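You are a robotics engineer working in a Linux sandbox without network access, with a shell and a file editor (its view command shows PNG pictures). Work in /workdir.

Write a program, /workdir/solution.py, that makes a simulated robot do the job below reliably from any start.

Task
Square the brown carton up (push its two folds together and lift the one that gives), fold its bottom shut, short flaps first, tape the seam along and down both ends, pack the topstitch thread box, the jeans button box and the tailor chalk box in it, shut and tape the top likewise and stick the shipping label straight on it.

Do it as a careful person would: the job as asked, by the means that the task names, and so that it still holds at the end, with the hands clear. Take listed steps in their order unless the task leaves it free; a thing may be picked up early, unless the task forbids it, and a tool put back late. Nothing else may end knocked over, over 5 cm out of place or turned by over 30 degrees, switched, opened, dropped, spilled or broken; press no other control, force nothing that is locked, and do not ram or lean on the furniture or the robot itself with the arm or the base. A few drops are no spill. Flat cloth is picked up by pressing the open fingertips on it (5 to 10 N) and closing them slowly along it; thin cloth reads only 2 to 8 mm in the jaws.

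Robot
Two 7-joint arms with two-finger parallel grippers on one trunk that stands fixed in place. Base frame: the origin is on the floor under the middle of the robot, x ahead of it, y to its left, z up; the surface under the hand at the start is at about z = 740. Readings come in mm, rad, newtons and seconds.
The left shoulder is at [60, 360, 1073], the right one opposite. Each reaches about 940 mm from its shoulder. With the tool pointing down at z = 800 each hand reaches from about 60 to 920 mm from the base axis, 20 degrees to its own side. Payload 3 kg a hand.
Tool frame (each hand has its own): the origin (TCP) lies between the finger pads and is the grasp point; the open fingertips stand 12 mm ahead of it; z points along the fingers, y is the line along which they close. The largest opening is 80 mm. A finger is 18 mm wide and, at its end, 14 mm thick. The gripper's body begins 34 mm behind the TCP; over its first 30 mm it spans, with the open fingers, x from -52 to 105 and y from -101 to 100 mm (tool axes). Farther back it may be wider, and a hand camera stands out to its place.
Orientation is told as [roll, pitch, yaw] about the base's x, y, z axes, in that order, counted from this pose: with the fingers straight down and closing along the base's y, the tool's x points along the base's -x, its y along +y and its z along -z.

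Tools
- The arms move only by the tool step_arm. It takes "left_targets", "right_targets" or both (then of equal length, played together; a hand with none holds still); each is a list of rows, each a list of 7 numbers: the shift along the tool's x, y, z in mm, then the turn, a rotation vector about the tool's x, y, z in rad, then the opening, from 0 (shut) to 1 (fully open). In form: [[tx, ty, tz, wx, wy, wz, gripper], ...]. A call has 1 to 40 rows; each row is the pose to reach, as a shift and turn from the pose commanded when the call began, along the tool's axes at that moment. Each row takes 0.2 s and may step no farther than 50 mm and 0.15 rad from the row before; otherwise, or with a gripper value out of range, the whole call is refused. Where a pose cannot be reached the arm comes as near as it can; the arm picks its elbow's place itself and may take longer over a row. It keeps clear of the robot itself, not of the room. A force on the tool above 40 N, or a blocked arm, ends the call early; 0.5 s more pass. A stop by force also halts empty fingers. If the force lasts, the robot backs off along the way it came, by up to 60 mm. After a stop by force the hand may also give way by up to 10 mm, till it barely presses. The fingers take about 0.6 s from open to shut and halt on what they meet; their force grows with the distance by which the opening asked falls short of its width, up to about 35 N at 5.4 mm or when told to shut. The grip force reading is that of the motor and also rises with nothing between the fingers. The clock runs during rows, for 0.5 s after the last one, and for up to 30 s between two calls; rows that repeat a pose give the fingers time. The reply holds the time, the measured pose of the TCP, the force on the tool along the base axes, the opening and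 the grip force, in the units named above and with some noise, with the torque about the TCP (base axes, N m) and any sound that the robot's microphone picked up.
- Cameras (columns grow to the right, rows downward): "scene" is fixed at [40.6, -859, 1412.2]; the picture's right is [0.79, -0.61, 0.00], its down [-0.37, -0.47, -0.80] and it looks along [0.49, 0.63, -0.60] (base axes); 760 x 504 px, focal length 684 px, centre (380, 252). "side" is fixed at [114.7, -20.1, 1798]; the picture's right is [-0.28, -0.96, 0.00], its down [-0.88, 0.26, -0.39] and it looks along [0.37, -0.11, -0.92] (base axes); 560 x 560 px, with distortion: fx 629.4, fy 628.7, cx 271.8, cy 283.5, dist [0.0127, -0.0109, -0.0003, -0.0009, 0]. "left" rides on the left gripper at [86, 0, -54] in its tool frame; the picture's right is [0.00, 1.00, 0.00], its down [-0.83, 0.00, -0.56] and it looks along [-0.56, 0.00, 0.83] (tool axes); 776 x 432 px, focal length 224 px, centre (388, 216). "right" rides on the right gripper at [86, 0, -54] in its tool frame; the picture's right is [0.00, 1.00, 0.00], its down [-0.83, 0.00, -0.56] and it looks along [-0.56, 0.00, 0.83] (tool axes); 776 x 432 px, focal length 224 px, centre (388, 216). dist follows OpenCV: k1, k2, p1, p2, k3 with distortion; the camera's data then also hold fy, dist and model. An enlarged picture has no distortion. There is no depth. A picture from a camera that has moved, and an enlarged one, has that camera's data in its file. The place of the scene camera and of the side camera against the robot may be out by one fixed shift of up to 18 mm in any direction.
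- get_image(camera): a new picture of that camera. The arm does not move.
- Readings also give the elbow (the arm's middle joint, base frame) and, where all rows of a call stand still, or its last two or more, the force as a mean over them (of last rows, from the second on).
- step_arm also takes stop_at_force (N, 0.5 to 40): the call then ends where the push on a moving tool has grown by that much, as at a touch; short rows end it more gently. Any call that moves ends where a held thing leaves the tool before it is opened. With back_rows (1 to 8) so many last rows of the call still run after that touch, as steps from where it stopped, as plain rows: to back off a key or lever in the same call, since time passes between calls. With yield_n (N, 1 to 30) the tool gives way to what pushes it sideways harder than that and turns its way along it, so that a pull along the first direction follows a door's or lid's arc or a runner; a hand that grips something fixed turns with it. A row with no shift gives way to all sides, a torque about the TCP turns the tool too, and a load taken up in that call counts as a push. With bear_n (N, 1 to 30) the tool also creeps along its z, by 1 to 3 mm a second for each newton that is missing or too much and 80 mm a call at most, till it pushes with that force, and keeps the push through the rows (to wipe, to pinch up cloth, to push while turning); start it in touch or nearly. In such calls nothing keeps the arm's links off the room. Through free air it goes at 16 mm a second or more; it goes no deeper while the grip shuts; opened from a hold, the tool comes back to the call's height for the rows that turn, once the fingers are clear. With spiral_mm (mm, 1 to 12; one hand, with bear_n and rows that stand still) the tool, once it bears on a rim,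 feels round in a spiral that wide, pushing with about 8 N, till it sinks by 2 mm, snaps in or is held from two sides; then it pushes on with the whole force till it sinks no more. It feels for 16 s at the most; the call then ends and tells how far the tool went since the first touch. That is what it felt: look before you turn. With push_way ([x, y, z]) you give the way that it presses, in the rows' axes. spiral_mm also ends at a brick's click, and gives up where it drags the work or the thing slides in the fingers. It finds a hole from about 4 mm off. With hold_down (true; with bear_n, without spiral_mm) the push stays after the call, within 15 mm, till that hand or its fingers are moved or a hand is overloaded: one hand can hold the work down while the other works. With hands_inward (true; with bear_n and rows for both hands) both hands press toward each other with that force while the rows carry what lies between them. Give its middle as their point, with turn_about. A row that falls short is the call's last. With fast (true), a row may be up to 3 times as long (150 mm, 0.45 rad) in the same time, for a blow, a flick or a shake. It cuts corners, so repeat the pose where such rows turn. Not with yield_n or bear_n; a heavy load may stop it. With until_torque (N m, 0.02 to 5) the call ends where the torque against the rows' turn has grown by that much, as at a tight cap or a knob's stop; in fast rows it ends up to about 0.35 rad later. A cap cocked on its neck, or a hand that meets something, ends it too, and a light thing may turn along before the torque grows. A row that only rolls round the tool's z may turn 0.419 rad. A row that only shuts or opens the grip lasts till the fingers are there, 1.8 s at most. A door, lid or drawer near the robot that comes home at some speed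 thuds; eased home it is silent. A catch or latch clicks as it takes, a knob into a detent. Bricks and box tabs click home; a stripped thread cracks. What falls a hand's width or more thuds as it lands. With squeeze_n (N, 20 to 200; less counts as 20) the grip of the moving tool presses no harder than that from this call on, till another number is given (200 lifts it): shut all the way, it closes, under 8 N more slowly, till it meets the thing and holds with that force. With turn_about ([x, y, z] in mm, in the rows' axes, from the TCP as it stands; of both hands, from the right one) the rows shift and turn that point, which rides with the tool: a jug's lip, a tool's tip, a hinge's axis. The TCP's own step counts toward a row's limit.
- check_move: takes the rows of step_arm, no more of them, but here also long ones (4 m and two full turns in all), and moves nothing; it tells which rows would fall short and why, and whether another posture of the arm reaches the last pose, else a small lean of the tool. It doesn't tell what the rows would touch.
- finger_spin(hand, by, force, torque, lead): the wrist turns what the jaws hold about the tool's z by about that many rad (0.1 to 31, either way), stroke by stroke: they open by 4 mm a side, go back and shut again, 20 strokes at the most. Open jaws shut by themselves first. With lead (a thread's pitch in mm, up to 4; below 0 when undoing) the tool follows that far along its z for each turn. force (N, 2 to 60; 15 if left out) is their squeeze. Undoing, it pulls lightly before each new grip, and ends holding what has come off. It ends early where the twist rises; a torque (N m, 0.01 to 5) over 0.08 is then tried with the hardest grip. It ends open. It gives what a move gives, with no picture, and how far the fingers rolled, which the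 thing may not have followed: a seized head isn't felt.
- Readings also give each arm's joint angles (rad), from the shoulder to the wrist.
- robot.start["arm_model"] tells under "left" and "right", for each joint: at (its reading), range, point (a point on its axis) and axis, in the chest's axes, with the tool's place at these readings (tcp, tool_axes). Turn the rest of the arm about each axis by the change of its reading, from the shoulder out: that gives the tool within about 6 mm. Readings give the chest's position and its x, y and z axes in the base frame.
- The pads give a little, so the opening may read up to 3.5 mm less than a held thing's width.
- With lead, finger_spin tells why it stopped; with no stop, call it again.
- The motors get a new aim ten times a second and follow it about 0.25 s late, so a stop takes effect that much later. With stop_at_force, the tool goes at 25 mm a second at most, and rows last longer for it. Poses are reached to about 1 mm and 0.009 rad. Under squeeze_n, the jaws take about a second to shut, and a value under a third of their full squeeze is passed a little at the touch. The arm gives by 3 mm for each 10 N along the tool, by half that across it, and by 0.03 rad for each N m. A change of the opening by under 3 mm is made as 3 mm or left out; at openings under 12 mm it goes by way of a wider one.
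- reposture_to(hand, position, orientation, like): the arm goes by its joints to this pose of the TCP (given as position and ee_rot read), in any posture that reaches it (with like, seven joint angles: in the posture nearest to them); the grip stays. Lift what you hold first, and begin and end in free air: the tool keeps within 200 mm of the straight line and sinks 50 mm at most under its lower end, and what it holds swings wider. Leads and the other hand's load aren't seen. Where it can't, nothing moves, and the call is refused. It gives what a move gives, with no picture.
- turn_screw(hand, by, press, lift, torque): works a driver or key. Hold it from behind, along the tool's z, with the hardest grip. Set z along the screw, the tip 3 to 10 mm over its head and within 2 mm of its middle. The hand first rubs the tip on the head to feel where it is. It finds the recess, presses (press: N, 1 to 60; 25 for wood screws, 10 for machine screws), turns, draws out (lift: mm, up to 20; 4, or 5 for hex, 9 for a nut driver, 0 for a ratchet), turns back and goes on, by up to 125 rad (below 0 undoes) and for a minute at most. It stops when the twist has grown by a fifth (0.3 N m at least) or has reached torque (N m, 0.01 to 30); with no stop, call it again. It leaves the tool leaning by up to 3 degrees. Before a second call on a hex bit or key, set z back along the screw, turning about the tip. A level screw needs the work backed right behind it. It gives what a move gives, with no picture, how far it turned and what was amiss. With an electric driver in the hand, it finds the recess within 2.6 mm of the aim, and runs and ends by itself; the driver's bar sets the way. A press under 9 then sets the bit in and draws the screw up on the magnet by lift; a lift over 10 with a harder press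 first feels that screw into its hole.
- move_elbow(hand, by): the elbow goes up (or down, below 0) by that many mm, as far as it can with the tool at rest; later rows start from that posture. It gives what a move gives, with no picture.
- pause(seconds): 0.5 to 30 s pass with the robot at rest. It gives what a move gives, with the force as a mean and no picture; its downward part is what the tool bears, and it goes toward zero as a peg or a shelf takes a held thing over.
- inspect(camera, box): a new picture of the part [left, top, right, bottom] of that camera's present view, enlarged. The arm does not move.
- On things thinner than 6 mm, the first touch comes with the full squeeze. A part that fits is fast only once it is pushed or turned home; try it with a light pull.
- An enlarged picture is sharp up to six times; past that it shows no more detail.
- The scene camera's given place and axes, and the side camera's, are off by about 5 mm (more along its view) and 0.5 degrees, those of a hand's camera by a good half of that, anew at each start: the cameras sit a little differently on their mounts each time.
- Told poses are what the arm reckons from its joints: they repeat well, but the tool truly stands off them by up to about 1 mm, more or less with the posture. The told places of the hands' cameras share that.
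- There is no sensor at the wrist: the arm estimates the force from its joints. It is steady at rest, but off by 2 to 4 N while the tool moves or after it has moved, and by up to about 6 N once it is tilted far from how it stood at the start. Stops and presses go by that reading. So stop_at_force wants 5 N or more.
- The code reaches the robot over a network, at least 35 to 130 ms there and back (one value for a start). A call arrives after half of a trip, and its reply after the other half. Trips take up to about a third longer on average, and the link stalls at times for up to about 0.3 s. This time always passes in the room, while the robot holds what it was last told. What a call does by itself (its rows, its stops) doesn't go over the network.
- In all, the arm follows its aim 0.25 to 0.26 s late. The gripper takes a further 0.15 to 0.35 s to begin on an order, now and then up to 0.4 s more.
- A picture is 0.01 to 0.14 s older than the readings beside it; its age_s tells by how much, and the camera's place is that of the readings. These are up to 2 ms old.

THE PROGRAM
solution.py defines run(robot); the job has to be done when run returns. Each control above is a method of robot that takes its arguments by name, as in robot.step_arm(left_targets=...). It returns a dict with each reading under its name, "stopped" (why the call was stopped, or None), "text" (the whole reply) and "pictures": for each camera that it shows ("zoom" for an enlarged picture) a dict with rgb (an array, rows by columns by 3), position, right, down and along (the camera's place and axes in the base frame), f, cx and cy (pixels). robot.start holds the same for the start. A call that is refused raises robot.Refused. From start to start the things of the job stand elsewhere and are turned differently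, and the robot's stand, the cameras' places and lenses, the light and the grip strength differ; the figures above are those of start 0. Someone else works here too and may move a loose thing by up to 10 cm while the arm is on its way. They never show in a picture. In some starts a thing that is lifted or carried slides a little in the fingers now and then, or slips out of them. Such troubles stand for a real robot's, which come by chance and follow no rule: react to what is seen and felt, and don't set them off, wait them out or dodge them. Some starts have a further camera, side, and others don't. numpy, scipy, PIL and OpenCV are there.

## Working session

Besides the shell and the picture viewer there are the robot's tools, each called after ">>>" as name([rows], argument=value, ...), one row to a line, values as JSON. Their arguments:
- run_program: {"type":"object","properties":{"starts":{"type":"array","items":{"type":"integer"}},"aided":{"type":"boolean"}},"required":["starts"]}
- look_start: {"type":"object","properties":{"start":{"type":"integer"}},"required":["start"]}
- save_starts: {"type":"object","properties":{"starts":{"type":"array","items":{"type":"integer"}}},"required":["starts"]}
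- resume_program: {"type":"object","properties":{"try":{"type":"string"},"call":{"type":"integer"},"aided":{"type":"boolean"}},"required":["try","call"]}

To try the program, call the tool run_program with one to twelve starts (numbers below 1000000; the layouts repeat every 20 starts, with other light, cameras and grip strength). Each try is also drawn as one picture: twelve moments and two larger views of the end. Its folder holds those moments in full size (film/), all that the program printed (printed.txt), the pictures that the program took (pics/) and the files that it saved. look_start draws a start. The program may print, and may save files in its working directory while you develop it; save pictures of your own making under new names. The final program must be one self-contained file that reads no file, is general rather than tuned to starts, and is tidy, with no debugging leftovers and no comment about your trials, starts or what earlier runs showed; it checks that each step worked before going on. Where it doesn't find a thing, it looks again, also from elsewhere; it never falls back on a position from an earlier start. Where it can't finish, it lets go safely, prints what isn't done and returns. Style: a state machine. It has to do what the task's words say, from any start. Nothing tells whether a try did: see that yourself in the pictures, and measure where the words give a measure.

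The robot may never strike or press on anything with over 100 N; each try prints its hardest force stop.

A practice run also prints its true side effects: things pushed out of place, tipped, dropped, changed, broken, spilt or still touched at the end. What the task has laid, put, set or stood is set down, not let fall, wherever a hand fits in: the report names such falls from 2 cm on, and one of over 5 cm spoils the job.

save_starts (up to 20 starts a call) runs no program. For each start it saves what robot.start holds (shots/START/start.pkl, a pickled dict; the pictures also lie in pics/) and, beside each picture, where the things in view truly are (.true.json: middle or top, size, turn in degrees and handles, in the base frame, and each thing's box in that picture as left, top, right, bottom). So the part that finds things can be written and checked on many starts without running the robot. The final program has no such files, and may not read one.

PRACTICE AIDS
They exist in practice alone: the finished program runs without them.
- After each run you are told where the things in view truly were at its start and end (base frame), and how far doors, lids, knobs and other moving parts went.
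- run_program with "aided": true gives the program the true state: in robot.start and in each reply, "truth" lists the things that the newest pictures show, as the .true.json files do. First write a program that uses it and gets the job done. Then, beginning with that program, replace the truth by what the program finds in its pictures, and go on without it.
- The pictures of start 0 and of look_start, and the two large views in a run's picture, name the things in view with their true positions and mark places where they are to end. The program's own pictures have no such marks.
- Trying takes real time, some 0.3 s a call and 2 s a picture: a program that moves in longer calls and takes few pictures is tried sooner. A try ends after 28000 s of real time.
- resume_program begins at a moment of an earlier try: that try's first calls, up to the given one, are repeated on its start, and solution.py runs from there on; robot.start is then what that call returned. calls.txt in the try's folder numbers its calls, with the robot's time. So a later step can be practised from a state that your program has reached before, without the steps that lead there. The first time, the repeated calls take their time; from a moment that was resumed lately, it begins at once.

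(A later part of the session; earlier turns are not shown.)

```bash
cd /workdir; sed -n 1,440p src/e_job.py
```

```text
# ---------------------------------------------------------------- the job

Load = namedtuple("Load", "name place width")       # a thing in a hand, where it came from, and the grip's width
FINDERS = {"gun": find_gun, "label": find_label, "flat": find_flat,
           **{name: lambda view, xs, ys, name=name: find_good(view, name, xs, ys) for name in GOODS}}
# Where the cameras look from: the hand, the point on the table from its near right corner, and the azimuth.
STATIONS = (("left", (250, 920), 0), ("right", (250, 330), 0), ("left", (260, 830), -110), ("right", (230, 600), 100),
            ("left", (330, 700), -30), ("right", (330, 450), 45))
VIEWPOINTS = ((60, 55), (85, 52), (48, 46))     # azimuth and elevation for looking with both cameras


def corners(xs, ys, hs=(0, 80)):
    return grid(xs, ys, np.add(hs, TABLE_Z))


class Job:
    """A state machine. Each state looks, does one step and names the next state; most come back to check their work."""

    def __init__(self, robot):
        self.arms = Arms(robot)
        self.cameras = Cameras(self.arms)
        self.table = self.gun_home = self.gun_park = self.squaring_place = self.work_place = None
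        self.things = {}                # the last known places of what lies on the table
        self.held = {}                  # for a hand: its load
        self.astray = set()             # what has slipped out and not been set down since
        self.stance, self.flap_angles, self.tape_laid = BOTTOM_UP, np.zeros((2, 2)), False
        self.packed, self.floor = [], 4.0       # what is in the carton, and how high that reaches
        self.carton_place = self.last_look = self.views = None

    def run(self):
        state, visits = "survey", {}
        while state != "done":
            key = (state, self.stance, len(self.packed))
            visits[key] = visits.get(key, 0) + 1
            if visits[key] > 10:
                print(f"Not done: the step '{state}' kept failing, and the steps after it are left out.")
                state = "return_gun" if self.gun_home and state != "return_gun" else "done"
                continue
            try:
                state = getattr(self, state)()
            except Setback as reason:
                print(f"{state}: {reason}")
                self.let_go()
        self.let_go()

    def let_go(self):
        """Puts down what the hands hold and takes them clear."""
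        for step in (self.take_stock, self.back_off, self.put_down, lambda: self.arms.rise(*HANDS)):
            try:
                step()
            except Setback as reason:
                print(f"letting go: {reason}")

    def take_stock(self):
        """Forgets what has slipped out. A carton in the hand is set down, and any other load is lifted clear."""
        self.arms.sync(*HANDS)
        self.arms.pause()
        for hand, load in list(self.held.items()):
            p = self.arms.aim[hand].p
            if self.arms.width(hand) < load.width / 2:
                del self.held[hand]
                if load.name in self.things:
                    self.things[load.name] = Place(*p[:2], load.place.yaw)
                    self.astray.add(load.name)
            elif load.name == "carton":
                del self.held[hand]
                self.arms.by(hand, Z * (TABLE_Z + 150 - p[2]), speed=25, stop_at_force=6)
            elif load.name == "gun":
                self.arms.by(hand, 100 * Z)
            else:
                self.arms.rise(hand)

    def back_off(self):
        for hand in HANDS:
            p, R, opening = self.arms.aim[hand]
            if p[2] < HIGH - 30 and hand not in self.held:
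                self.arms.grip(hand, max(opening, min(80, self.arms.width(hand) + 14)))
                self.arms.go(hand, Pose(p - 50 * R[:, 2] + 15 * Z), speed=60)

    def put_down(self):
        for hand, load in list(self.held.items()):
            if load.name == "gun":
                self.put_gun(load.place)
            elif load.name in GOODS:
                self.carry_good(load.name, load.place, 0)
                self.set_good(load.name, load.place, self.floor)

    def take(self, hand, name, place, low, high, squeeze=200):
        """Shuts the fingers on a thing that is between `low` and `high` wide."""
        width = self.arms.grip(hand, 0, squeeze_n=squeeze)
        if not low < width < high:
            raise Setback(f"the fingers missed the {name}")
        self.held[hand] = Load(name, place, width)

    def release(self, hand, opening):
        self.arms.grip(hand, opening)
        del self.held[hand]

    # ------------------------------------------------------------ looking

    def blocks(self, *left_out):
        blocks = [block for name, place in self.things.items() if name not in left_out for block in blocks_of(name, place)]
        if self.carton_place and "carton" not in left_out:
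            blocks.append(carton_block(self.carton_place, self.flap_angles, self.stance))
        return blocks

    def view_from(self, hand, point, azimuth):
        """Goes to a station. Gives its view and the part of the table that this covers."""
        target = self.table.moved(*point)
        self.arms.travel(hand, look_pose(target.world((0, 0, 0)), azimuth, 72, 460))
        xs, ys = around(target, 330)
        xs = (self.table.x - 60, xs[1])
        ys = (max(ys[0], self.table.y - 30), min(ys[1], self.table.y + TABLE_WIDTH + 30))
        return self.cameras.view(hand, corners(xs, ys, [0])), xs, ys

    def stand_aside(self, hand):
        self.arms.travel(hand, look_pose(vec(480, 420 * SIDE[hand] - 130, TABLE_Z), 0, 72, 460))

    def search(self, name):
        """Looks for a thing all over the table."""
        for hand in HANDS:
            self.stand_aside(hand)
        for hand, point, azimuth in STATIONS:
            found = FINDERS[name](*self.view_from(hand, point, azimuth))
            self.stand_aside(hand)
            if found:
                self.things[name] = found.place
                return found.place
        raise Setback(f"the {name} is nowhere to be seen")

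    def close_look(self, name, hand, hover):
        """Brings a hand over a thing, to the pose that `hover` gives for its place, till it is seen there. Gives its fit."""
        for _ in range(4):
            place = self.things[name]
            pose = hover(place)
            if name in self.astray or clearance(hand_points(pose), self.blocks()) < 25:
                pose = pose._replace(p=vec(*pose.p[:2], HIGH - 40))
            self.arms.travel(hand, pose)
            xs, ys = around(place, 260)
            found = FINDERS[name](self.cameras.view(hand, corners(xs, ys)), xs, ys)
            self.things[name] = found.place.facing(place.yaw, 180 if name in GOODS else 360) if found else self.search(name)
            if found and self.things[name].near(place, 15, 8):
                return found._replace(place=self.things[name])
        raise Setback(f"the {name} does not stay where it was seen")

    def both_views(self, middle, radius, height, viewpoint):
        """Views of a thing on the table from its near left and its near right. The hand in the other's way goes first."""
        target, (azimuth, elevation) = middle.world((0, 0, height / 2)), viewpoint
        for hand in sorted(HANDS, key=lambda hand: SIDE[hand] * (self.arms.aim[hand].p[1] - middle.y)):
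            self.arms.travel(hand, look_pose(target, -azimuth * SIDE[hand], elevation, 500 - height / 4))
        self.views = [self.cameras.view(hand, corners(*around(middle, radius), (0, height))) for hand in HANDS]
        return self.views

    def remembered(self, look):
        """The result of a look, which is taken anew only if an arm has moved since."""
        if self.last_look is None or self.last_look[:2] != (look, self.arms.moves):
            result = look()
            self.last_look = (look, self.arms.moves, result)
        return self.last_look[2]

    def see_lying(self):
        for _ in range(2):
            for viewpoint, radius in zip(VIEWPOINTS, (230, 320, 320)):
                views = self.both_views(self.things["flat"].moved(50), radius, 130, viewpoint)
                if lying := find_lying(views, self.things["flat"]):
                    self.things["flat"] = lying.place
                    return lying
            self.search("flat")
        raise Setback("the lying carton cannot be made out")

    def carton_about(self, guess, radius, viewpoint):
        try:
            views = self.both_views(guess, radius, self.stance.top + FLAP, viewpoint)
        except Refusal:
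            return None
        return (self.tape_laid and find_sealed(views, guess, self.stance)) or find_carton(views, guess, self.stance)

    def see_carton(self):
        """Looks where the carton was, then around there. If it seems to stand elsewhere, it gets a second look."""
        looks = [((0, 0, 0), 170, VIEWPOINTS[0]), ((0, 0, 0), 280, VIEWPOINTS[1])]
        looks += [(shift, 280, VIEWPOINTS[0]) for shift in ((0, 170, 0), (0, -150, 0), (150, 0, 0), (0, 0, 80))]
        for shift, radius, viewpoint in looks + [((0, 0, 0), 220, VIEWPOINTS[2])]:
            carton = self.carton_about(Place(*np.add(self.carton_place, shift)), radius, viewpoint)
            if carton and not carton.place.facing(self.carton_place.yaw).near(self.carton_place, 60, 25):
                carton = self.carton_about(carton.place, 190, VIEWPOINTS[0])
            if carton:
                self.carton_place, self.flap_angles = carton.place, np.array([carton.short, carton.long])
                return carton
        raise Setback("the standing carton cannot be made out")

    def tape_is_whole(self, place):
        """Whether the tape covers the seam and runs down both ends. The cameras have just looked at the carton."""
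        seam = max(tape_share(view, place, seam_points(self.stance)) for view in self.views)
        near = tape_share(self.views[1], place, tail_points(self.stance, -1))
        self.stand_aside("left")
        tail = place.world(tail_points(self.stance, 1))
        self.arms.travel("right", look_pose(tail.mean(0), place.yaw + 130, 55, 380 - self.stance.top / 2))
        view = self.cameras.view("right", tail.mean(0) + grid(*[(-70, 70)] * 3))
        far = tape_share(view, place, tail_points(self.stance, 1))
        self.note("tape", seam * 100, near * 100, far * 100)
        return seam > 0.92 and min(near, far) > 0.75

    # ------------------------------------------------------------ states: getting ready

    def survey(self):
        self.stand_aside("left")
        for x, y, elevation in ((430, -650, 74), (480, -600, 70), (400, -700, 72)):
            if self.table is None:
                self.arms.travel("right", look_pose(vec(x, y, TABLE_Z), 0, elevation, 480))
                self.table = find_table(self.cameras.view("right"))
        if self.table is None:
            raise Setback("the edges of the table are not to be seen")
        sightings = []
        for count, (hand, point, azimuth) in enumerate(STATIONS):
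            if count >= 4 and {name for _, name, _ in sightings} == set(FINDERS):
                break
            if count >= 2:
                self.stand_aside(HANDS[hand == "left"])
            view, xs, ys = self.view_from(hand, point, azimuth)
            sightings += [(hand, name, found) for name, find in FINDERS.items() if (found := find(view, xs, ys))]
            if "leaflet" not in self.things and hand == "right":
                leaflet = find_leaflet(self.cameras.view(hand), (self.table.x + 280, self.table.x + 640),
                                       (self.table.y + 50, self.table.y + TABLE_WIDTH - 50))
                self.things.update({"leaflet": leaflet} if leaflet else {})
        best = {name: found.place for _, name, found in sorted(sightings, key=lambda s: s[2].score * s[2].matches[0].share)}
        if set(best) != set(FINDERS):
            raise Setback(f"not found: {', '.join(set(FINDERS) - set(best))}")
        sightings = [(hand, name, found) for hand, name, found in sightings if found.place.distance(best[name]) < 20]
        pads = {hand: find_pads(picture, pose.p, pose.R) for hand, (picture, pose) in self.cameras.first.items()}
        self.cameras.mounts, places = calibrate(sightings, pads)
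        self.things.update(places)
        return "park_gun"

    def park_gun(self):
        """The gun lies too near the carton for the right hand to work; it waits at the end of the table."""
        places = [Place(self.table.x + x, max(self.table.y + y, -790), 5) for x, y in grid(span(180, 330, 15), (105, 125))]
        self.gun_park, _ = roomiest(places, GUN_ROOM, self.blocks("gun"),
                                    lambda place: 0.05 * place.distance(Place(500, -800, 0)))
        self.move_gun(self.gun_park)
        return "place_flat"

    # ------------------------------------------------------------ handling the gun

    def see_gun(self):
        def hover(place):
            place, twist = unwound("right", place)
            return at(place.moved(turn=np.clip(twist, -TWIST, TWIST) - twist), Pose(vec(-48, 0, 170), down(0), 80))

        return self.close_look("gun", "right", hover)

    def grip_gun(self, poses, squeeze, place):
        """Shuts the fingers on the handle at the first of the poses through which they are to go."""
        grip = poses[0]
        if self.make_room(swept(only("right", *poses))) or "gun" in self.astray:
            self.arms.travel("right", Pose(vec(*grip.p[:2], HIGH - 40), grip.R, 80))
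        self.arms.go("right", shifted(grip, 50 * Z)._replace(opening=44), speed=150)
        if self.arms.go("right", grip, stop_at_force=10):
            raise Setback("the fingers came down on something")
        self.take("right", "gun", place, 18, 26, squeeze)

    def take_gun(self):
        """Lifts the gun a little and tells from where. One that has fallen badly is first turned round or over."""
        for _ in range(4):
            found = self.remembered(self.see_gun)
            place, twist = unwound("right", found.place)
            if abs(twist) > TWIST:
                self.turn_gun_round(place, -55 * np.sign(twist), 1 if found.extras else -1)
            elif found.extras:
                self.turn_gun_up(place)
            else:
                self.grip_gun([at(place, GUN_GRIP)], 200, place)
                self.gun_home = self.gun_home or place
                self.arms.by("right", 45 * Z, speed=100)
                return place
        raise Setback("the gun does not come to lie right")

    def turn_gun_round(self, place, turn, side):
        """Slews the gun on the table, with the hand the other way round."""
        poses = [at(place.moved(turn=part * turn), Pose(vec(-70, 16.5 * side, 29), down(180))) for part in (0, 0.5, 1)]
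        self.grip_gun(poses, 200, place)
        try:
            self.arms.go("right", *(shifted(pose, 4 * Z) for pose in poses), poses[-1], speed=60, spin=20)
        finally:
            del self.held["right"]
        self.arms.grip("right", 44)
        self.things["gun"] = place.moved(turn=turn)

    def turn_gun_up(self, place):
        """Raises the gun by the end of its handle till it hangs, and lays it down on its other side."""
        goal = Place(max(self.table.x + 170, 470), max(self.table.y + 170, -620), -35)
        raising = [at(place, gun_raised(1, angle)) for angle in span(4, 66, 9)]
        start, end = raising[-1], at(goal, gun_raised(-1, 76))
        carrying = [Pose(start.p + part * (end.p - start.p), rot(Z, yaw) @ rot(Y, 66 * part - 30) @ down(0))
                    for part, yaw in zip(np.linspace(0, 1, 5), np.linspace(place.yaw, goal.yaw + 180, 5))]
        self.grip_gun(raising, 20, place)
        under = np.vstack([Place(*pose.p[:2], 0).world(footprint(-80, 80, -80, 80)) for pose in carrying])
        lift = passing_height(under, self.blocks("gun"))
        try:
            self.arms.go("right", *raising, speed=100, spin=20)
            self.arms.go("right", *(shifted(pose, lift * Z) for pose in carrying), shifted(end, 35 * Z), speed=100, spin=30)
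            self.arms.by("right", -65 * Z, speed=25, stop_at_force=6)
            angle = np.degrees(np.arcsin(min(0.96, (self.arms.aim["right"].p[2] - TABLE_Z) / GUN_SWING)))
            self.arms.go("right", *(at(goal, gun_raised(-1, each)) for each in span(angle - 6, 7, 8)), speed=80, spin=20)
        finally:
            del self.held["right"]
        self.arms.grip("right", 44)
        self.things["gun"] = goal

    def move_gun(self, goal):
        start = self.take_gun()
        route = [start.toward(goal, part) for part in np.linspace(0, 1, 9)]
        height = passing_height(np.vstack([place.world(GUN_ROOM) for place in route]), self.blocks("gun", "leaflet"))
        self.arms.go("right", *(at(place, shifted(GUN_GRIP, height * Z)) for place in route), speed=150, spin=23)
        self.put_gun(goal)

    def put_gun(self, place):
        height = self.arms.aim["right"].p[2] - TABLE_Z - GUN_GRIP.p[2]
        self.arms.go("right", *(at(place, shifted(GUN_GRIP, h * Z)) for h in (height, 15)), speed=150, spin=23)
        self.arms.go("right", at(place, shifted(GUN_GRIP, -5 * Z)), speed=25, stop_at_force=6)
        self.release("right", 44)
        self.things["gun"] = place
        if place.near(self.gun_park, 15, 8):
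            self.astray.discard("gun")
        self.arms.rise("right")

    # ------------------------------------------------------------ states: setting the carton up

    def fit_for_squaring(self, place):
        on_table = place.world(grid((-110, 260), [-50], [0]))[:, 0].min() > self.table.x + 25
        pinch = at(place, tube_pinch(90, 35))
        return on_table and wrist_room(pinch) > 230 and 400 < place.x < 630 and place.y < -95 and abs(place.yaw + 90) < 21

    def place_flat(self):
        flat, room = self.remembered(self.see_lying).place, squaring_room()
        self.squaring_place = flat
        if self.fit_for_squaring(flat) and clearance(flat.world(room), self.blocks()) > 9:
            return "square_up"
        places = list(filter(self.fit_for_squaring,
                             map(Place._make, grid(span(420, 610, 10), span(-300, -110, 10), span(-105, -75, 5)))))

        def cost(place):
            return 0.05 * place.distance(Place(485, -190, 0)) + 0.15 * abs(place.yaw + 90) + 0.01 * place.distance(flat)

        goal, gap = roomiest(places, room, self.blocks(), cost)
        if gap < 14:
            goal, _ = roomiest(places, room, self.blocks(*GOODS), cost)
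            self.clear_goods(goal.world(room))
        if flat.near(goal, 6, 2):
            return "square_up"
        self.drag_flat(flat, goal.facing(flat.yaw, 360))
        return "place_flat"

    def drag_flat(self, start, goal):
        """Presses on the flat carton with both hands and slides it, by way of a place where it has room to turn."""
        start, goal = start.moved(75), goal.moved(75)
        points = np.vstack([FLAT_FOOTPRINT, swept([flat_press(180)])]) - 75 * X

        def merit(via):
            route = [a.toward(b, part) for a, b in ((start, via), (via, goal)) for part in (0.25, 0.5, 0.75, 1)]
            gap = min(clearance(place.world(points), self.blocks()) for place in route)
            return min(gap, 15) - 0.05 * (via.distance(start) + via.distance(goal)) - 0.01 * via.distance(middle)

        middle = start.toward(goal, 0.5)
        vias = [Place(middle.x + x, middle.y + y, middle.yaw) for x, y in grid(span(-100, 100, 20), span(-100, 100, 20))]
        route = [start, max((via for via in vias if via.x > self.table.x + 60), key=merit), goal]
        for places in ([route] if abs(goal.yaw - start.yaw) < 55 else [route[:2], route[1:]]):
            press = flat_press(90 - (places[0].yaw + places[-1].yaw) / 2)

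            def both(place, up):
                return placed([{hand: shifted(pose, up * Z) for hand, pose in press.items()}], place.moved(-75))

            self.arms.move(both(places[0], 150) + both(places[0], 9))
            self.arms.move(both(places[0], 9) * 9, bear_n=8)
            depth = np.mean([self.arms.aim[hand].p[2] for hand in HANDS]) - TABLE_Z - 24
            self.note("pressed", depth, self.arms.force("left"), self.arms.force("right"))
            ways = [way for a, b in zip(places, places[1:]) for part in (0.25, 0.5, 0.75, 1)
                    for way in both(a.toward(b, part), depth)]
            self.arms.move(ways, speed=50, spin=14, bear_n=8)
            self.arms.move(both(places[-1], 150))
            self.things["flat"] = places[-1].moved(-75)

    def square_up(self):
        place, angle, _ = self.remembered(self.see_lying)
        if angle > 85:
            return "stand_up"
        if angle < 10 and not place.near(self.squaring_place, 8, 3):
            return "place_flat"
        stop, pusher, out = fold_stop(angle), fold_pusher(angle), vec(cos(angle), 0, sin(angle))
        ways = [{"left": shifted(stop, vec(-5 - back * (9 + angle), 0, up)), "right": shifted(pusher, 11 * out + up * Z)}
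                for back, up in ((1, 150), (0.3, 25), (0, 0))]
        self.arms.move(placed(ways[:2], place))
        self.arms.sync(*HANDS)
        if self.arms.move(placed(ways[2:], place), stop_at_force=10):
            raise Setback("the fingers came down on something")
        self.arms.move(placed(only("left", stop), place), speed=25)
        if angle > 10:
            self.arms.move(placed(only("right", pusher), place), speed=15)
        elif not self.arms.move(placed(only("right", shifted(pusher, -16 * X)), place), speed=10, stop_at_force=6):
            raise Setback("the folds were not felt")
        touch = place.local(self.arms.aim["right"].p)
        rising = [a for a in (2.8, 5.5, 7, 12, 18, 25, 35) if a > angle]
        self.arms.move(placed(lift_fold(touch, angle, rising), place), speed=18)
        self.note("35", self.arms.force("left"), self.arms.force("right"))
        if self.arms.force("right") @ place.axes[:, 0] > 24:
            self.arms.move(placed(lift_fold(touch, angle, rising[::-1] + [angle]), place), speed=25)
            raise Setback("the fold did not give")
        rising = [a for a in span(42, 84, 7) if a > angle] or [84]
        self.arms.move(placed(lift_fold(touch, angle, rising), place), speed=22, spin=14)
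        self.note("84", self.arms.force("left"), self.arms.force("right"))
        self.arms.by("left", place.axes @ vec(-25, 0, 30), speed=25)
        self.arms.by("left", place.axes @ vec(-130, 0, 230))
        # The creases spring back by half, so the walls are pressed as far past square as they will go.
        corner = place.local(self.arms.aim["right"].p)
        self.arms.move(placed(bend_over(corner, 87, span(90, 125, 5)), place), speed=28)
        self.arms.move(placed(bend_over(corner, 87, span(130, 148, 6)), place), speed=18, stop_at_force=22)
        self.arms.pause(CREASE_TIME)
        self.note("bent", self.arms.force("right"), self.flaps())
        self.arms.move(placed(bend_over(place.local(self.arms.aim["right"].p), 135, span(130, 95, 7)), place), speed=35)
        self.arms.by("right", 30 * Z, speed=30)
        return "square_up"

    def choose_work_place(self):
        """Where the standing carton has room for being turned, taped and, bottom up, turned over."""
        places = [place for place in map(Place._make, grid(span(400, 610, 10), span(-340, -180, 10), span(ALONG, 45, 4.5)))
                  if place.x > self.table.x + 95 and suits_arms(place, self.stance)]
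        if self.stance == UPRIGHT:
            gun_and_hand = self.gun_home.world(GUN_ROOM)
            places = [place for place in places
                      if clearance(gun_and_hand, [Block(place, LENGTH + 5, WIDTH + 5, UPRIGHT.top)]) > 20] or places
        self.work_place, _ = roomiest(places, taping_room(self.stance), self.blocks("carton"),
                                      lambda place: 0.08 * place.distance(Place(490, -272, 0)) + 0.3 * (place.yaw - ALONG))

    def stand_up(self):
        """Takes the open carton by a bottom flap and stands it on its top flaps."""
        self.choose_work_place()
        place, angle, _ = self.remembered(self.see_lying)
        if angle <= 85:
            return "square_up"
```

```bash
cd /workdir; sed -n 441,873p src/e_job.py
```

```text
        pinches = [at(place, tube_pinch(angle, slant)) for slant in (15, 25, 35)]
        pinch = next((pose for pose in pinches if wrist_room(pose) > 240), pinches[-1])
        self.stand_aside("right")
        self.arms.go("left", shifted(pinch, 140 * Z - 50 * pinch.R[:, 2]), shifted(pinch, -45 * pinch.R[:, 2]))
        self.arms.go("left", pinch, speed=50)
        self.take("left", "carton", place, 1, 10)
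        goal = self.work_place._replace(yaw=ACROSS)
        middle = vec(WIDTH / 2 * cos(angle), 0, 1 + WIDTH / 2 * sin(angle))
        arm, R = place.local(pinch.p) - middle, place.axes.T @ pinch.R
        poses = []
        for part, pitch, h in ((0, 0, 103), (0.1, 15, 135), (0.3, 30, 165), (0.6, 60, 178), (0.8, 90, 170), (1, 90, 170),
                               (1, 90, 136)):
            there = place.moved(middle[0]).toward(goal, part)
            poses.append(Pose(there.world(h * Z + rot(X, -pitch) @ arm), there.axes @ rot(X, -pitch) @ R))
        self.arms.go("left", *poses, speed=80, spin=23)
        self.arms.by("left", -22 * Z, speed=25, stop_at_force=6)
        self.release("left", 40)
        self.carton_place = goal
        del self.things["flat"]
        return "short_flaps"

    # ------------------------------------------------------------ moving the standing carton

    def bring(self, carton, goal):
        (self.bring_by_corners if min(carton.long) > 35 else self.bring_by_flap)(carton, goal)
        self.carton_place = goal

    def bring_by_corners(self, carton, goal):
        """Slides the carton, caged between the open fingers of both hands."""
        start = carton.place.facing(goal.yaw)
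        for hand, pose in placed([corner_way(self.stance, 130, 15)], start)[0].items():
            self.arms.travel(hand, pose)
        self.arms.move(placed([corner_way(self.stance, 65, 15)], start), speed=100)
        if self.arms.move(placed([corner_way(self.stance, 0, 15)], start), stop_at_force=8):
            raise Setback("the fingers came down on the carton")
        self.arms.move(placed([corner_way(self.stance)], start), speed=20)
        self.arms.move([placed([corner_way(self.stance)], start.toward(goal, part))[0] for part in np.linspace(0, 1, 7)[1:]],
                       speed=45, spin=14)
        self.arms.move(placed([corner_way(self.stance, 0, 15), corner_way(self.stance, 110, 25)], goal), speed=75)

    def bring_by_flap(self, carton, goal):
        start, end = carton.place, goal.facing(carton.place.yaw)
        halfway = start.toward(end, 0.5)
        if max(carton.short) < 25:
            way, distance, hinge, angles, yaw = X, LENGTH / 2, SHORT_HINGE, carton.short, 90
        else:
            way, distance, hinge, angles, yaw = Y, WIDTH / 2, LONG_HINGE, carton.long, 0
        far = int(halfway.axes @ way @ (X - 0.3 * Y) > 0)
        out, angle = way * (2 * far - 1), angles[far]
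        pinch = Pose(out * distance + Z * (self.stance.middle + hinge + 61), down(wrap(yaw, 180, 55 - halfway.yaw)), 0)
        wide = shifted(pinch, 14 * min(0, sin(angle)) * Z - 36 * sin(angle) * out)._replace(opening=min(80, 40 + abs(angle)))
        self.stand_aside("left")
        self.arms.travel("right", at(start, shifted(wide, 110 * Z)))
        self.arms.move(placed(only("right", wide), start), speed=80)
        self.arms.move(placed(only("right", Pose((wide.p + 2 * pinch.p) / 3, None, 24), pinch), start), speed=25)
        self.take("right", "carton", start, 1, 10)
        lift = 14 * Z * (self.stance == BOTTOM_UP)
        self.arms.by("right", lift, speed=40)
        self.arms.move([way for part in np.linspace(0, 1, 7)[1:]
                        for way in placed(only("right", shifted(pinch, lift)), start.toward(end, part))], speed=75, spin=18)
        if lift.any():
            self.arms.by("right", -lift - 2 * Z, speed=25, stop_at_force=6)
        self.release("right", 44)

    def seen_at(self, goal, distance, angle):
        """The carton if it stands at the goal; otherwise it is brought there."""
        carton = self.remembered(self.see_carton)
        if carton.place.near(goal, distance, angle):
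            return carton
        self.bring(carton, goal)
        return None

    def make_room(self, points):
        """Moves the standing carton if it is in the way of these points, and tells whether it was."""
        def gap(place):
            return clearance(points, [carton_block(place, self.flap_angles, self.stance)])

        def merit(goal):
            route = np.vstack([carton.place.toward(goal, part).world(CARTON_FOOTPRINT) for part in (0.4, 0.7, 1)])
            hands = placed([corner_way(self.stance, 130)], goal.facing(ALONG))[0]
            reach = min(reach_left(hand, pose) for hand, pose in hands.items())
            return min(gap(goal), clearance(route, self.blocks("carton")) + 15, reach + 15, 30) - 0.03 * goal.distance(carton.place)

        if not self.carton_place or gap(self.carton_place) > 8:
            return False
        carton = self.see_carton()
        yaw = wrap(carton.place.yaw, 180, ALONG) if min(carton.long) > 35 else carton.place.yaw
        carton = carton._replace(place=carton.place.facing(yaw))
        goals = [Place(x, y, yaw) for x, y in grid(span(max(420, self.table.x + 95), 600, 15), span(-400, -80, 15))]
        self.bring(carton, max(goals, key=merit))
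        for hand in HANDS:
            self.stand_aside(hand)
        return True

    # ------------------------------------------------------------ states: shutting and taping an end

    def short_flaps(self):
        """Both are bent far past flat, so that they spring back to flat and no farther."""
        if min(self.remembered(self.see_carton).short) > 86:
            return "long_flaps"
        carton = self.seen_at(self.work_place._replace(yaw=ACROSS), 40, 14)
        if carton:
            start = min(carton.short)
            ways = [short_flap_way(self.stance, start, 100, 30), short_flap_way(self.stance, start, 0, 12)]
            self.arms.move(placed(ways, carton.place))
            ways = [short_flap_way(self.stance, angle) for angle in span(start, 167, 11)]
            self.arms.move(placed(ways, carton.place), speed=40)
            self.note("short", self.arms.force("left"), self.arms.force("right"), self.flaps())
            self.arms.pause(CREASE_TIME)
            ways = [short_flap_way(self.stance, angle) for angle in span(167, 75, 13)]
            self.arms.move(placed(ways + [short_flap_way(self.stance, 75, 120, 40)], carton.place), speed=70)
        return "short_flaps"

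    def long_flaps(self):
        if min(self.remembered(self.see_carton).long) > 35:
            return "tape"
        carton = self.seen_at(self.work_place, 15, 5)
        if carton:
            start = min(carton.long) - 3
            ways = [long_flap_way(self.stance, start, 110, 40), long_flap_way(self.stance, start, 0, 12 - 0.4 * min(0, start))]
            self.arms.move(placed(ways, carton.place))
            self.arms.move(placed([long_flap_way(self.stance, angle) for angle in span(start, 97, 11)], carton.place), speed=35)
            self.note("long", self.arms.force("left"), self.arms.force("right"), self.flaps())
            self.arms.pause(CREASE_TIME)
            ways = [long_flap_way(self.stance, angle) for angle in span(97, 20, 20)]
            self.arms.move(placed(ways + [long_flap_way(self.stance, 20, 80, 40)], carton.place), speed=75)
        return "long_flaps"

    def tape(self):
        carton = self.remembered(self.see_carton)
        if min(carton.long) <= 35:
            return "long_flaps"
        if "gun" in self.astray:
            self.stand_aside("left")
            self.move_gun(self.gun_park)
        elif self.seen_at(self.work_place, 30, 9):
            if self.tape_laid and min(carton.long) > 84 and self.tape_is_whole(carton.place):
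                return "turn_over" if self.stance == BOTTOM_UP else "label"
            self.take_gun()
            self.run_tape(carton.place)
            self.put_gun(self.gun_park)
        return "tape"

    def run_tape(self, place):
        arms, stance = self.arms, self.stance

        def gun(*stops, shift=0):
            return placed(only("right", *(shifted(gun_way(stance, stop)["right"], shift) for stop in stops)), place)

        def roll_on_wall(stops, shifts):
            """Presses the roller on an end wall, ever harder till tape is heard to come off the roll, and rolls on."""
            for shift in shifts:
                arms.heard = ""
                arms.move(gun(stops[0], shift=shift * X), speed=12)
                arms.pause()
                self.note("wall", shift, "rip" in arms.heard, roller(), arms.force("right") - weight, arms.force("left"))
                if "rip" in arms.heard:
                    break
            arms.move(gun(*stops[1:], shift=shift * X), speed=20)

        def left(*poses):
            return placed(only("left", *poses), place)

        def roller():
            p, R, _ = arms.pose("right")
            return place.local(p + R @ GUN_GRIP.R.T @ (ROLLER - GUN_GRIP.p))

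        over_park = only("right", at(self.gun_park, shifted(GUN_GRIP, 45 * Z)))
        arms.move(over_park + gun(TAPE_APPROACH[0]), speed=125, spin=23)
        arms.reposture("right", arms.aim["right"], TAPE_POSTURE)
        arms.move(left(flap_press(stance, 110), flap_press(stance, 50)))
        arms.move(left(flap_press(stance, 6)), speed=30)
        arms.move(left(flap_press(stance, -8)), speed=15)
        arms.move(gun(*TAPE_APPROACH[1:]), speed=100)
        arms.pause()
        weight, self.tape_laid = arms.force("right"), True
        roll_on_wall(TAPE_FAR_END, (0, -3, -6, -9))
        arms.move(gun(*TAPE_FAR_CORNER), speed=20)
        ease = np.clip((arms.force("right")[2] - weight[2] - 9) / 5, -2.5, 2.5) * Z
        self.note("top", roller(), arms.force("right") - weight, ease[2], arms.width("right"))
        arms.by("left", 40 * Z, speed=50)
        arms.move(left(shifted(flap_press(stance, 55), 170 * Y), edge_hold(stance, 70, 110)))
        arms.move(gun(*TAPE_TOP[:-1], shift=ease), speed=30, spin=11)
        self.note("near", roller(), arms.force("right") - weight)
        arms.move(left(edge_hold(stance, 60, 30), edge_hold(stance, 8)), speed=80)
        arms.move(left(edge_hold(stance, -11)), speed=15)
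        arms.move(gun(TAPE_TOP[-1], shift=ease) + gun(*TAPE_NEAR_CORNER), speed=20, spin=14)
        roll_on_wall(TAPE_NEAR_END, (0, 2, 4))
        self.note("down", roller(), arms.force("right") - weight, arms.force("left"), arms.width("right"))
        arms.move(gun(*TAPE_CUT), speed=20, spin=9)
        arms.move([{**a, **b} for a, b in zip(left(edge_hold(stance, 30), edge_hold(stance, 110, 120)), gun(*TAPE_RETREAT))],
                  speed=90, spin=23)
        arms.move(over_park, speed=125, spin=23)

    # ------------------------------------------------------------ states: turning over and packing

    def turn_over(self):
        place = self.remembered(self.see_carton).place
        first = placed([clamp_way(QUARTERS[0].start + 130 * Z, 0, 0, 140)], place)[0]
        for hand in HANDS:
            self.arms.travel(hand, first[hand], CLAMP_POSTURES[hand])
        for quarter in QUARTERS:
            def before(half):
                return placed([clamp_way(quarter.start, quarter.yaws[0], quarter.roll, half)], place)

            def after(half):
                return placed([clamp_way(quarter.end - Z, quarter.yaws[1], quarter.roll + 90, half)], place)

            self.arms.move(before(97), speed=110)
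            self.arms.move(before(CLAMP), speed=25)
            self.note("clamp", self.arms.force("left"), self.arms.force("right"))
            self.arms.move(placed(quarter_turn(quarter), place), speed=70, spin=20)
            self.note("rolled", self.arms.force("left"), self.arms.force("right"))
            self.arms.move(after(CLAMP) + after(97), speed=28)
        last = QUARTERS[-1]
        self.arms.move(placed([clamp_way(last.end + 190 * Z, last.yaws[1], 180, 180)], place))
        self.carton_place = place.moved(*last.end[:2], last.yaws[1]).moved(-50)
        self.stance, self.tape_laid = UPRIGHT, False
        self.choose_work_place()
        return "flare"

    def flare(self):
        """The long flaps are bent outward to make room for the hand that packs."""
        carton = self.remembered(self.see_carton)
        if max(carton.long) < -28:
            return "pack"
        start = max(carton.long) + 12
        self.arms.move(placed([long_flap_way(UPRIGHT, start, up, inner=True) for up in (130, 50)], carton.place))
        self.arms.move(placed([long_flap_way(UPRIGHT, start, inner=True)], carton.place), speed=75)
        self.arms.move(placed([long_flap_way(UPRIGHT, a, inner=True) for a in span(start, -75, 11)], carton.place), speed=32)
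        self.note("flare", self.arms.force("left"), self.arms.force("right"), self.flaps())
        self.arms.pause(CREASE_TIME)
        ways = [long_flap_way(UPRIGHT, a, inner=True) for a in span(-75, -20, 14)]
        self.arms.move(placed(ways + [long_flap_way(UPRIGHT, -20, 80, inner=True)], carton.place), speed=70)
        return "flare"

    def pack(self):
        """The boxes go one on another in the middle, where the short flaps pass them."""
        waiting = [name for name in GOODS if name not in self.packed]
        if not waiting:
            return "short_flaps"
        carton = self.seen_at(self.work_place._replace(yaw=ACROSS), 40, 14)
        if not carton:
            return "pack"
        name, middle = waiting[0], carton.place.moved(turn=-90)
        self.stand_aside("right")
        found = fallen = name in self.astray and self.see_inside(name, middle, {4, self.floor})
        if not fallen:
            offset = self.fetch_good(name)
            if offset is None:
                return "pack"
            self.carry_good(name, middle, offset)
            found = self.see_inside(name, middle, [self.set_good(name, middle, self.floor, offset)])
        self.note("packed", name, found and carton.place.local(found.place.world((0, 0, found.extras))), found and wrap(found.place.yaw - carton.place.yaw, 180), found and found.score * 100)
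        if not found:
            self.astray.add(name)
            raise Setback(f"the {name} is not to be seen in the carton")
        self.packed.append(name)
        self.floor = max(self.floor, found.extras + GOODS[name].size[2])
        del self.things[name]
        if fallen:
            self.settle_good(name, found, middle)
        return "pack"

    def settle_good(self, name, found, middle):
        """Takes up a box that fell into the carton and sets it down in the middle, if the hand fits round it."""
        aside = middle.local(found.place.world((0, 0, 0)))[1]
        if abs(aside) < 19 and abs(wrap(found.place.yaw - middle.yaw, 180)) < 25:
            self.grip_good(name, middle, shifted(good_grip(name), vec(0, np.clip(aside, -6, 6), found.extras))._replace(opening=80))
            self.set_good(name, middle, found.extras)

    def see_inside(self, name, middle, floors):
        """The fit of a box that lies in the carton at one of these heights, or None."""
        self.arms.travel("left", at(middle, shifted(good_grip(name), 215 * Z))._replace(opening=80))
        view = self.cameras.view("left")
        found = best_of(find_good(view, name, *around(middle, 140), floor) for floor in floors)
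        inside = found and (abs(middle.local(found.place.world((0, 0, 0)))[:2]) < (WIDTH / 2 - 10, LENGTH / 2 - 10)).all()
        return found if inside else None

    def best_grip(self, name, place):
        """The yaw and offset of the grip on a box that has the most room, and that room."""
        blocks, options = self.blocks(name), []
        for turn, offset in product((0, 180), (0, -8, 8, -16, 16)):
            there, twist = unwound("left", place.moved(turn=turn))
            if abs(twist) < TWIST:
                gap = clearance(there.world(hand_points(good_grip(name, offset))), blocks)
                options.append((min(gap, 12) - 0.2 * abs(offset) - 0.01 * abs(there.yaw + 110), there, offset, gap))
        return max(options)[1:]

    def fetch_good(self, name):
        """Grips a box on the table and gives the grip's offset; or slides a box free that has no room for that."""
        def hover(place):
            return at(self.best_grip(name, place)[0], shifted(good_grip(name), 150 * Z)._replace(opening=80))

        place, offset, gap = self.best_grip(name, self.close_look(name, "left", hover).place)
        if gap < 4:
            self.slide_good(name, np.empty((0, 3)))
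            return None
        self.grip_good(name, place, good_grip(name, offset))
        return offset

    def grip_good(self, name, place, grip):
        self.arms.move(placed(only("left", shifted(grip, 130 * Z), shifted(grip, 25 * Z)), place), speed=125)
        if self.arms.move(placed(only("left", grip), place), stop_at_force=8):
            raise Setback("the fingers came down on something")
        self.take("left", name, place, GOODS[name].size[1] - 5, GOODS[name].size[1] + 3, squeeze=20)

    def carry_good(self, name, place, offset):
        """Lifts the box over the flaps and takes it to above this place."""
        self.arms.by("left", max(0, TABLE_Z + 202 + GOODS[name].size[2] - self.arms.aim["left"].p[2]) * Z, speed=125)
        over = at(place, shifted(good_grip(name, offset), 202 * Z))._replace(opening=None)
        halfway = Pose((self.arms.aim["left"].p + over.p) / 2, down((self.held["left"].place.yaw + place.yaw) / 2) @ rot(Y, 15))
        self.arms.go("left", halfway, over, speed=150, spin=28)

    def set_good(self, name, place, floor, offset=0):
        """Lowers the box till it stands, which is expected at the height `floor`, and gives the height at which it did."""
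        grip = good_grip(name, offset)._replace(opening=None)
        self.arms.move(placed(only("left", shifted(grip, (floor + 22) * Z)), place), speed=75)
        self.arms.move(placed(only("left", shifted(grip, -8 * Z)), place), speed=18, stop_at_force=6)
        level = place.local(self.arms.pose("left").p)[2] - grip.p[2]
        self.note("set", place.local(self.arms.pose("left").p) - grip.p, floor, self.arms.width("left"))
        self.release("left", GOODS[name].size[1] + 16)
        self.arms.move(placed(only("left", shifted(grip, 190 * Z), shifted(good_grip(name), 215 * Z)._replace(opening=80)), place),
                       speed=125)
        self.arms.pause()
        return min(level, floor)

    def clear_goods(self, room):
        for name in GOODS:
            if name in self.things and clearance(room, blocks_of(name, self.things[name])) < 12:
                self.slide_good(name, room)

    def slide_good(self, name, room):
        """Presses on the top of a box and slides it out of the room, to where it can be gripped."""
        length, width, height = GOODS[name].size
        place, blocks = self.things[name], self.blocks(name)
        body = footprint(-length / 2, length / 2, -width / 2, width / 2)
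        options = []
        for x, y in grid(span(-120, 120, 20), span(-120, 120, 20)):
            goal = Place(place.x + x, place.y + y, place.yaw)
            if self.table.x + 70 < goal.x < 640 and goal.y < self.table.y + TABLE_WIDTH - 70:
                route = [place.toward(goal, part) for part in (0.3, 0.6, 1)]
                gaps = (min(clearance(there.world(body), blocks) for there in route) + 5, self.best_grip(name, goal)[2],
                        clearance(room, blocks_of(name, goal)) - 8 if len(room) else 100)
                options.append((min(*gaps, 12) - 0.02 * np.hypot(x, y), goal))
        goal = max(options)[1]
        presses = [Pose(vec(0, 0, height + 12), down(turn), 24) for turn in (0, 90, 180, 270)
                   if abs(unwound("left", place.moved(turn=turn))[1]) < TWIST]

        def way(pose):
            return np.vstack([there.world(hand_points(pose)) for there in (place, goal)])

        press = max(presses, key=lambda pose: clearance(way(pose), blocks))
        self.make_room(way(press))
        self.arms.travel("left", at(place, shifted(press, 250 * Z)))
        self.arms.move(placed(only("left", shifted(press, 30 * Z)), place), speed=125)
        self.arms.move(placed(only("left", shifted(press, 6 * Z)), place), speed=60)
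        self.arms.go("left", *[Pose()] * 9, bear_n=7)
        self.arms.by("left", vec(goal.x - place.x, goal.y - place.y, 0), speed=40, bear_n=7)
        self.arms.by("left", 100 * Z)
        self.things[name] = goal

    # ------------------------------------------------------------ states: the label

    def label(self):
        carton, stuck = self.remembered(self.see_label)
        if stuck:
            return "press_label"
        self.stand_aside("right")
        place = self.close_look("label", "left",
                                lambda place: look_pose(place.world((0, 0, FEEDER_HEIGHT)), place.yaw, 56, 240)).place
        R = label_hold(42)
        under = Pose(vec(12 - LABEL_SIZE[0] / 2, 0, FEEDER_HEIGHT) - 12 * R[:, 2], R, 26)
        self.arms.travel("left", at(place, shifted(under, vec(-50, 0, 120))), LABEL_POSTURE)
        self.arms.move(placed(only("left", shifted(under, -40 * X)), place), speed=100)
        self.arms.move(placed(only("left", under), place), speed=40)
        ways = only("left", shifted(under, 8 * Z), shifted(under, vec(2, 0, 11))._replace(opening=14),
                    shifted(under, vec(5, 0, 16))._replace(opening=0))
        self.arms.move(placed(ways, place), speed=15, squeeze_n=200)
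        self.arms.grip("left", 0)
        self.arms.by("left", place.axes @ vec(6, 0, 44), speed=20)
        self.arms.by("left", 110 * Z, speed=50)
        self.note("lifted", self.arms.width("left") * 10)
        found = find_label(self.cameras.view("left"), *around(place, 120))
        if found and found.score > 0.8 and found.place.near(place, 15, 10):
            raise Setback("the label stayed on its feeder")
        self.arms.move(placed(only("left", LABEL_LAYING[0]), carton), speed=100, spin=17)
        self.arms.move(placed(only("left", *LABEL_LAYING[1:]), carton), speed=25)
        self.arms.grip("left", 16)
        self.arms.move(placed(only("left", *LABEL_RETREAT), carton), speed=18)
        self.arms.by("left", carton.axes @ vec(20, 50, 80))
        return "label"

    def see_label(self):
        """The carton's place, and that of the label on it or None."""
        place = self.see_carton().place
        found = best_of(find_stuck_label(view, place) for view in self.views)
        self.note("label", found and (place.local(found.place.world((0, 0, 0))).round(), round(found.place.yaw - place.yaw, 1), round(found.score, 2)))
        return place, found and found.place

    def press_label(self):
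        _, label = self.remembered(self.see_label)
        if not label:
            return "label"
        self.stand_aside("right")
        spots = [Pose(vec(x, 0, UPRIGHT.top + 12), down(0), 36) for x in (0, 40, -40)]
        self.arms.move(placed(only("left", shifted(spots[0], 80 * Z)), label))
        for spot in spots:
            self.arms.move(placed(only("left", shifted(spot, 8 * Z)), label), speed=100)
            self.arms.move(placed(only("left", shifted(spot, -8 * Z)), label), speed=15, stop_at_force=8)
            self.note("press", label.local(self.arms.pose("left").p)[2] - spot.p[2], self.arms.force("left"))
            self.arms.by("left", 12 * Z)
        carton, label = self.see_label()
        if not label:
            return "label"
        if abs(label.yaw - carton.yaw) > 5:
            print("Not done: the label is stuck on askew.")
        return "return_gun"

    def return_gun(self):
        self.stand_aside("left")
        found = self.remembered(self.see_gun)
        if found.place.near(self.gun_home, 15, 8) and not found.extras:
            return "done"
        self.move_gun(self.gun_home)
        return "return_gun"

    def note(self, *words):
        pass


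def run(robot):
    Job(robot).run()
```

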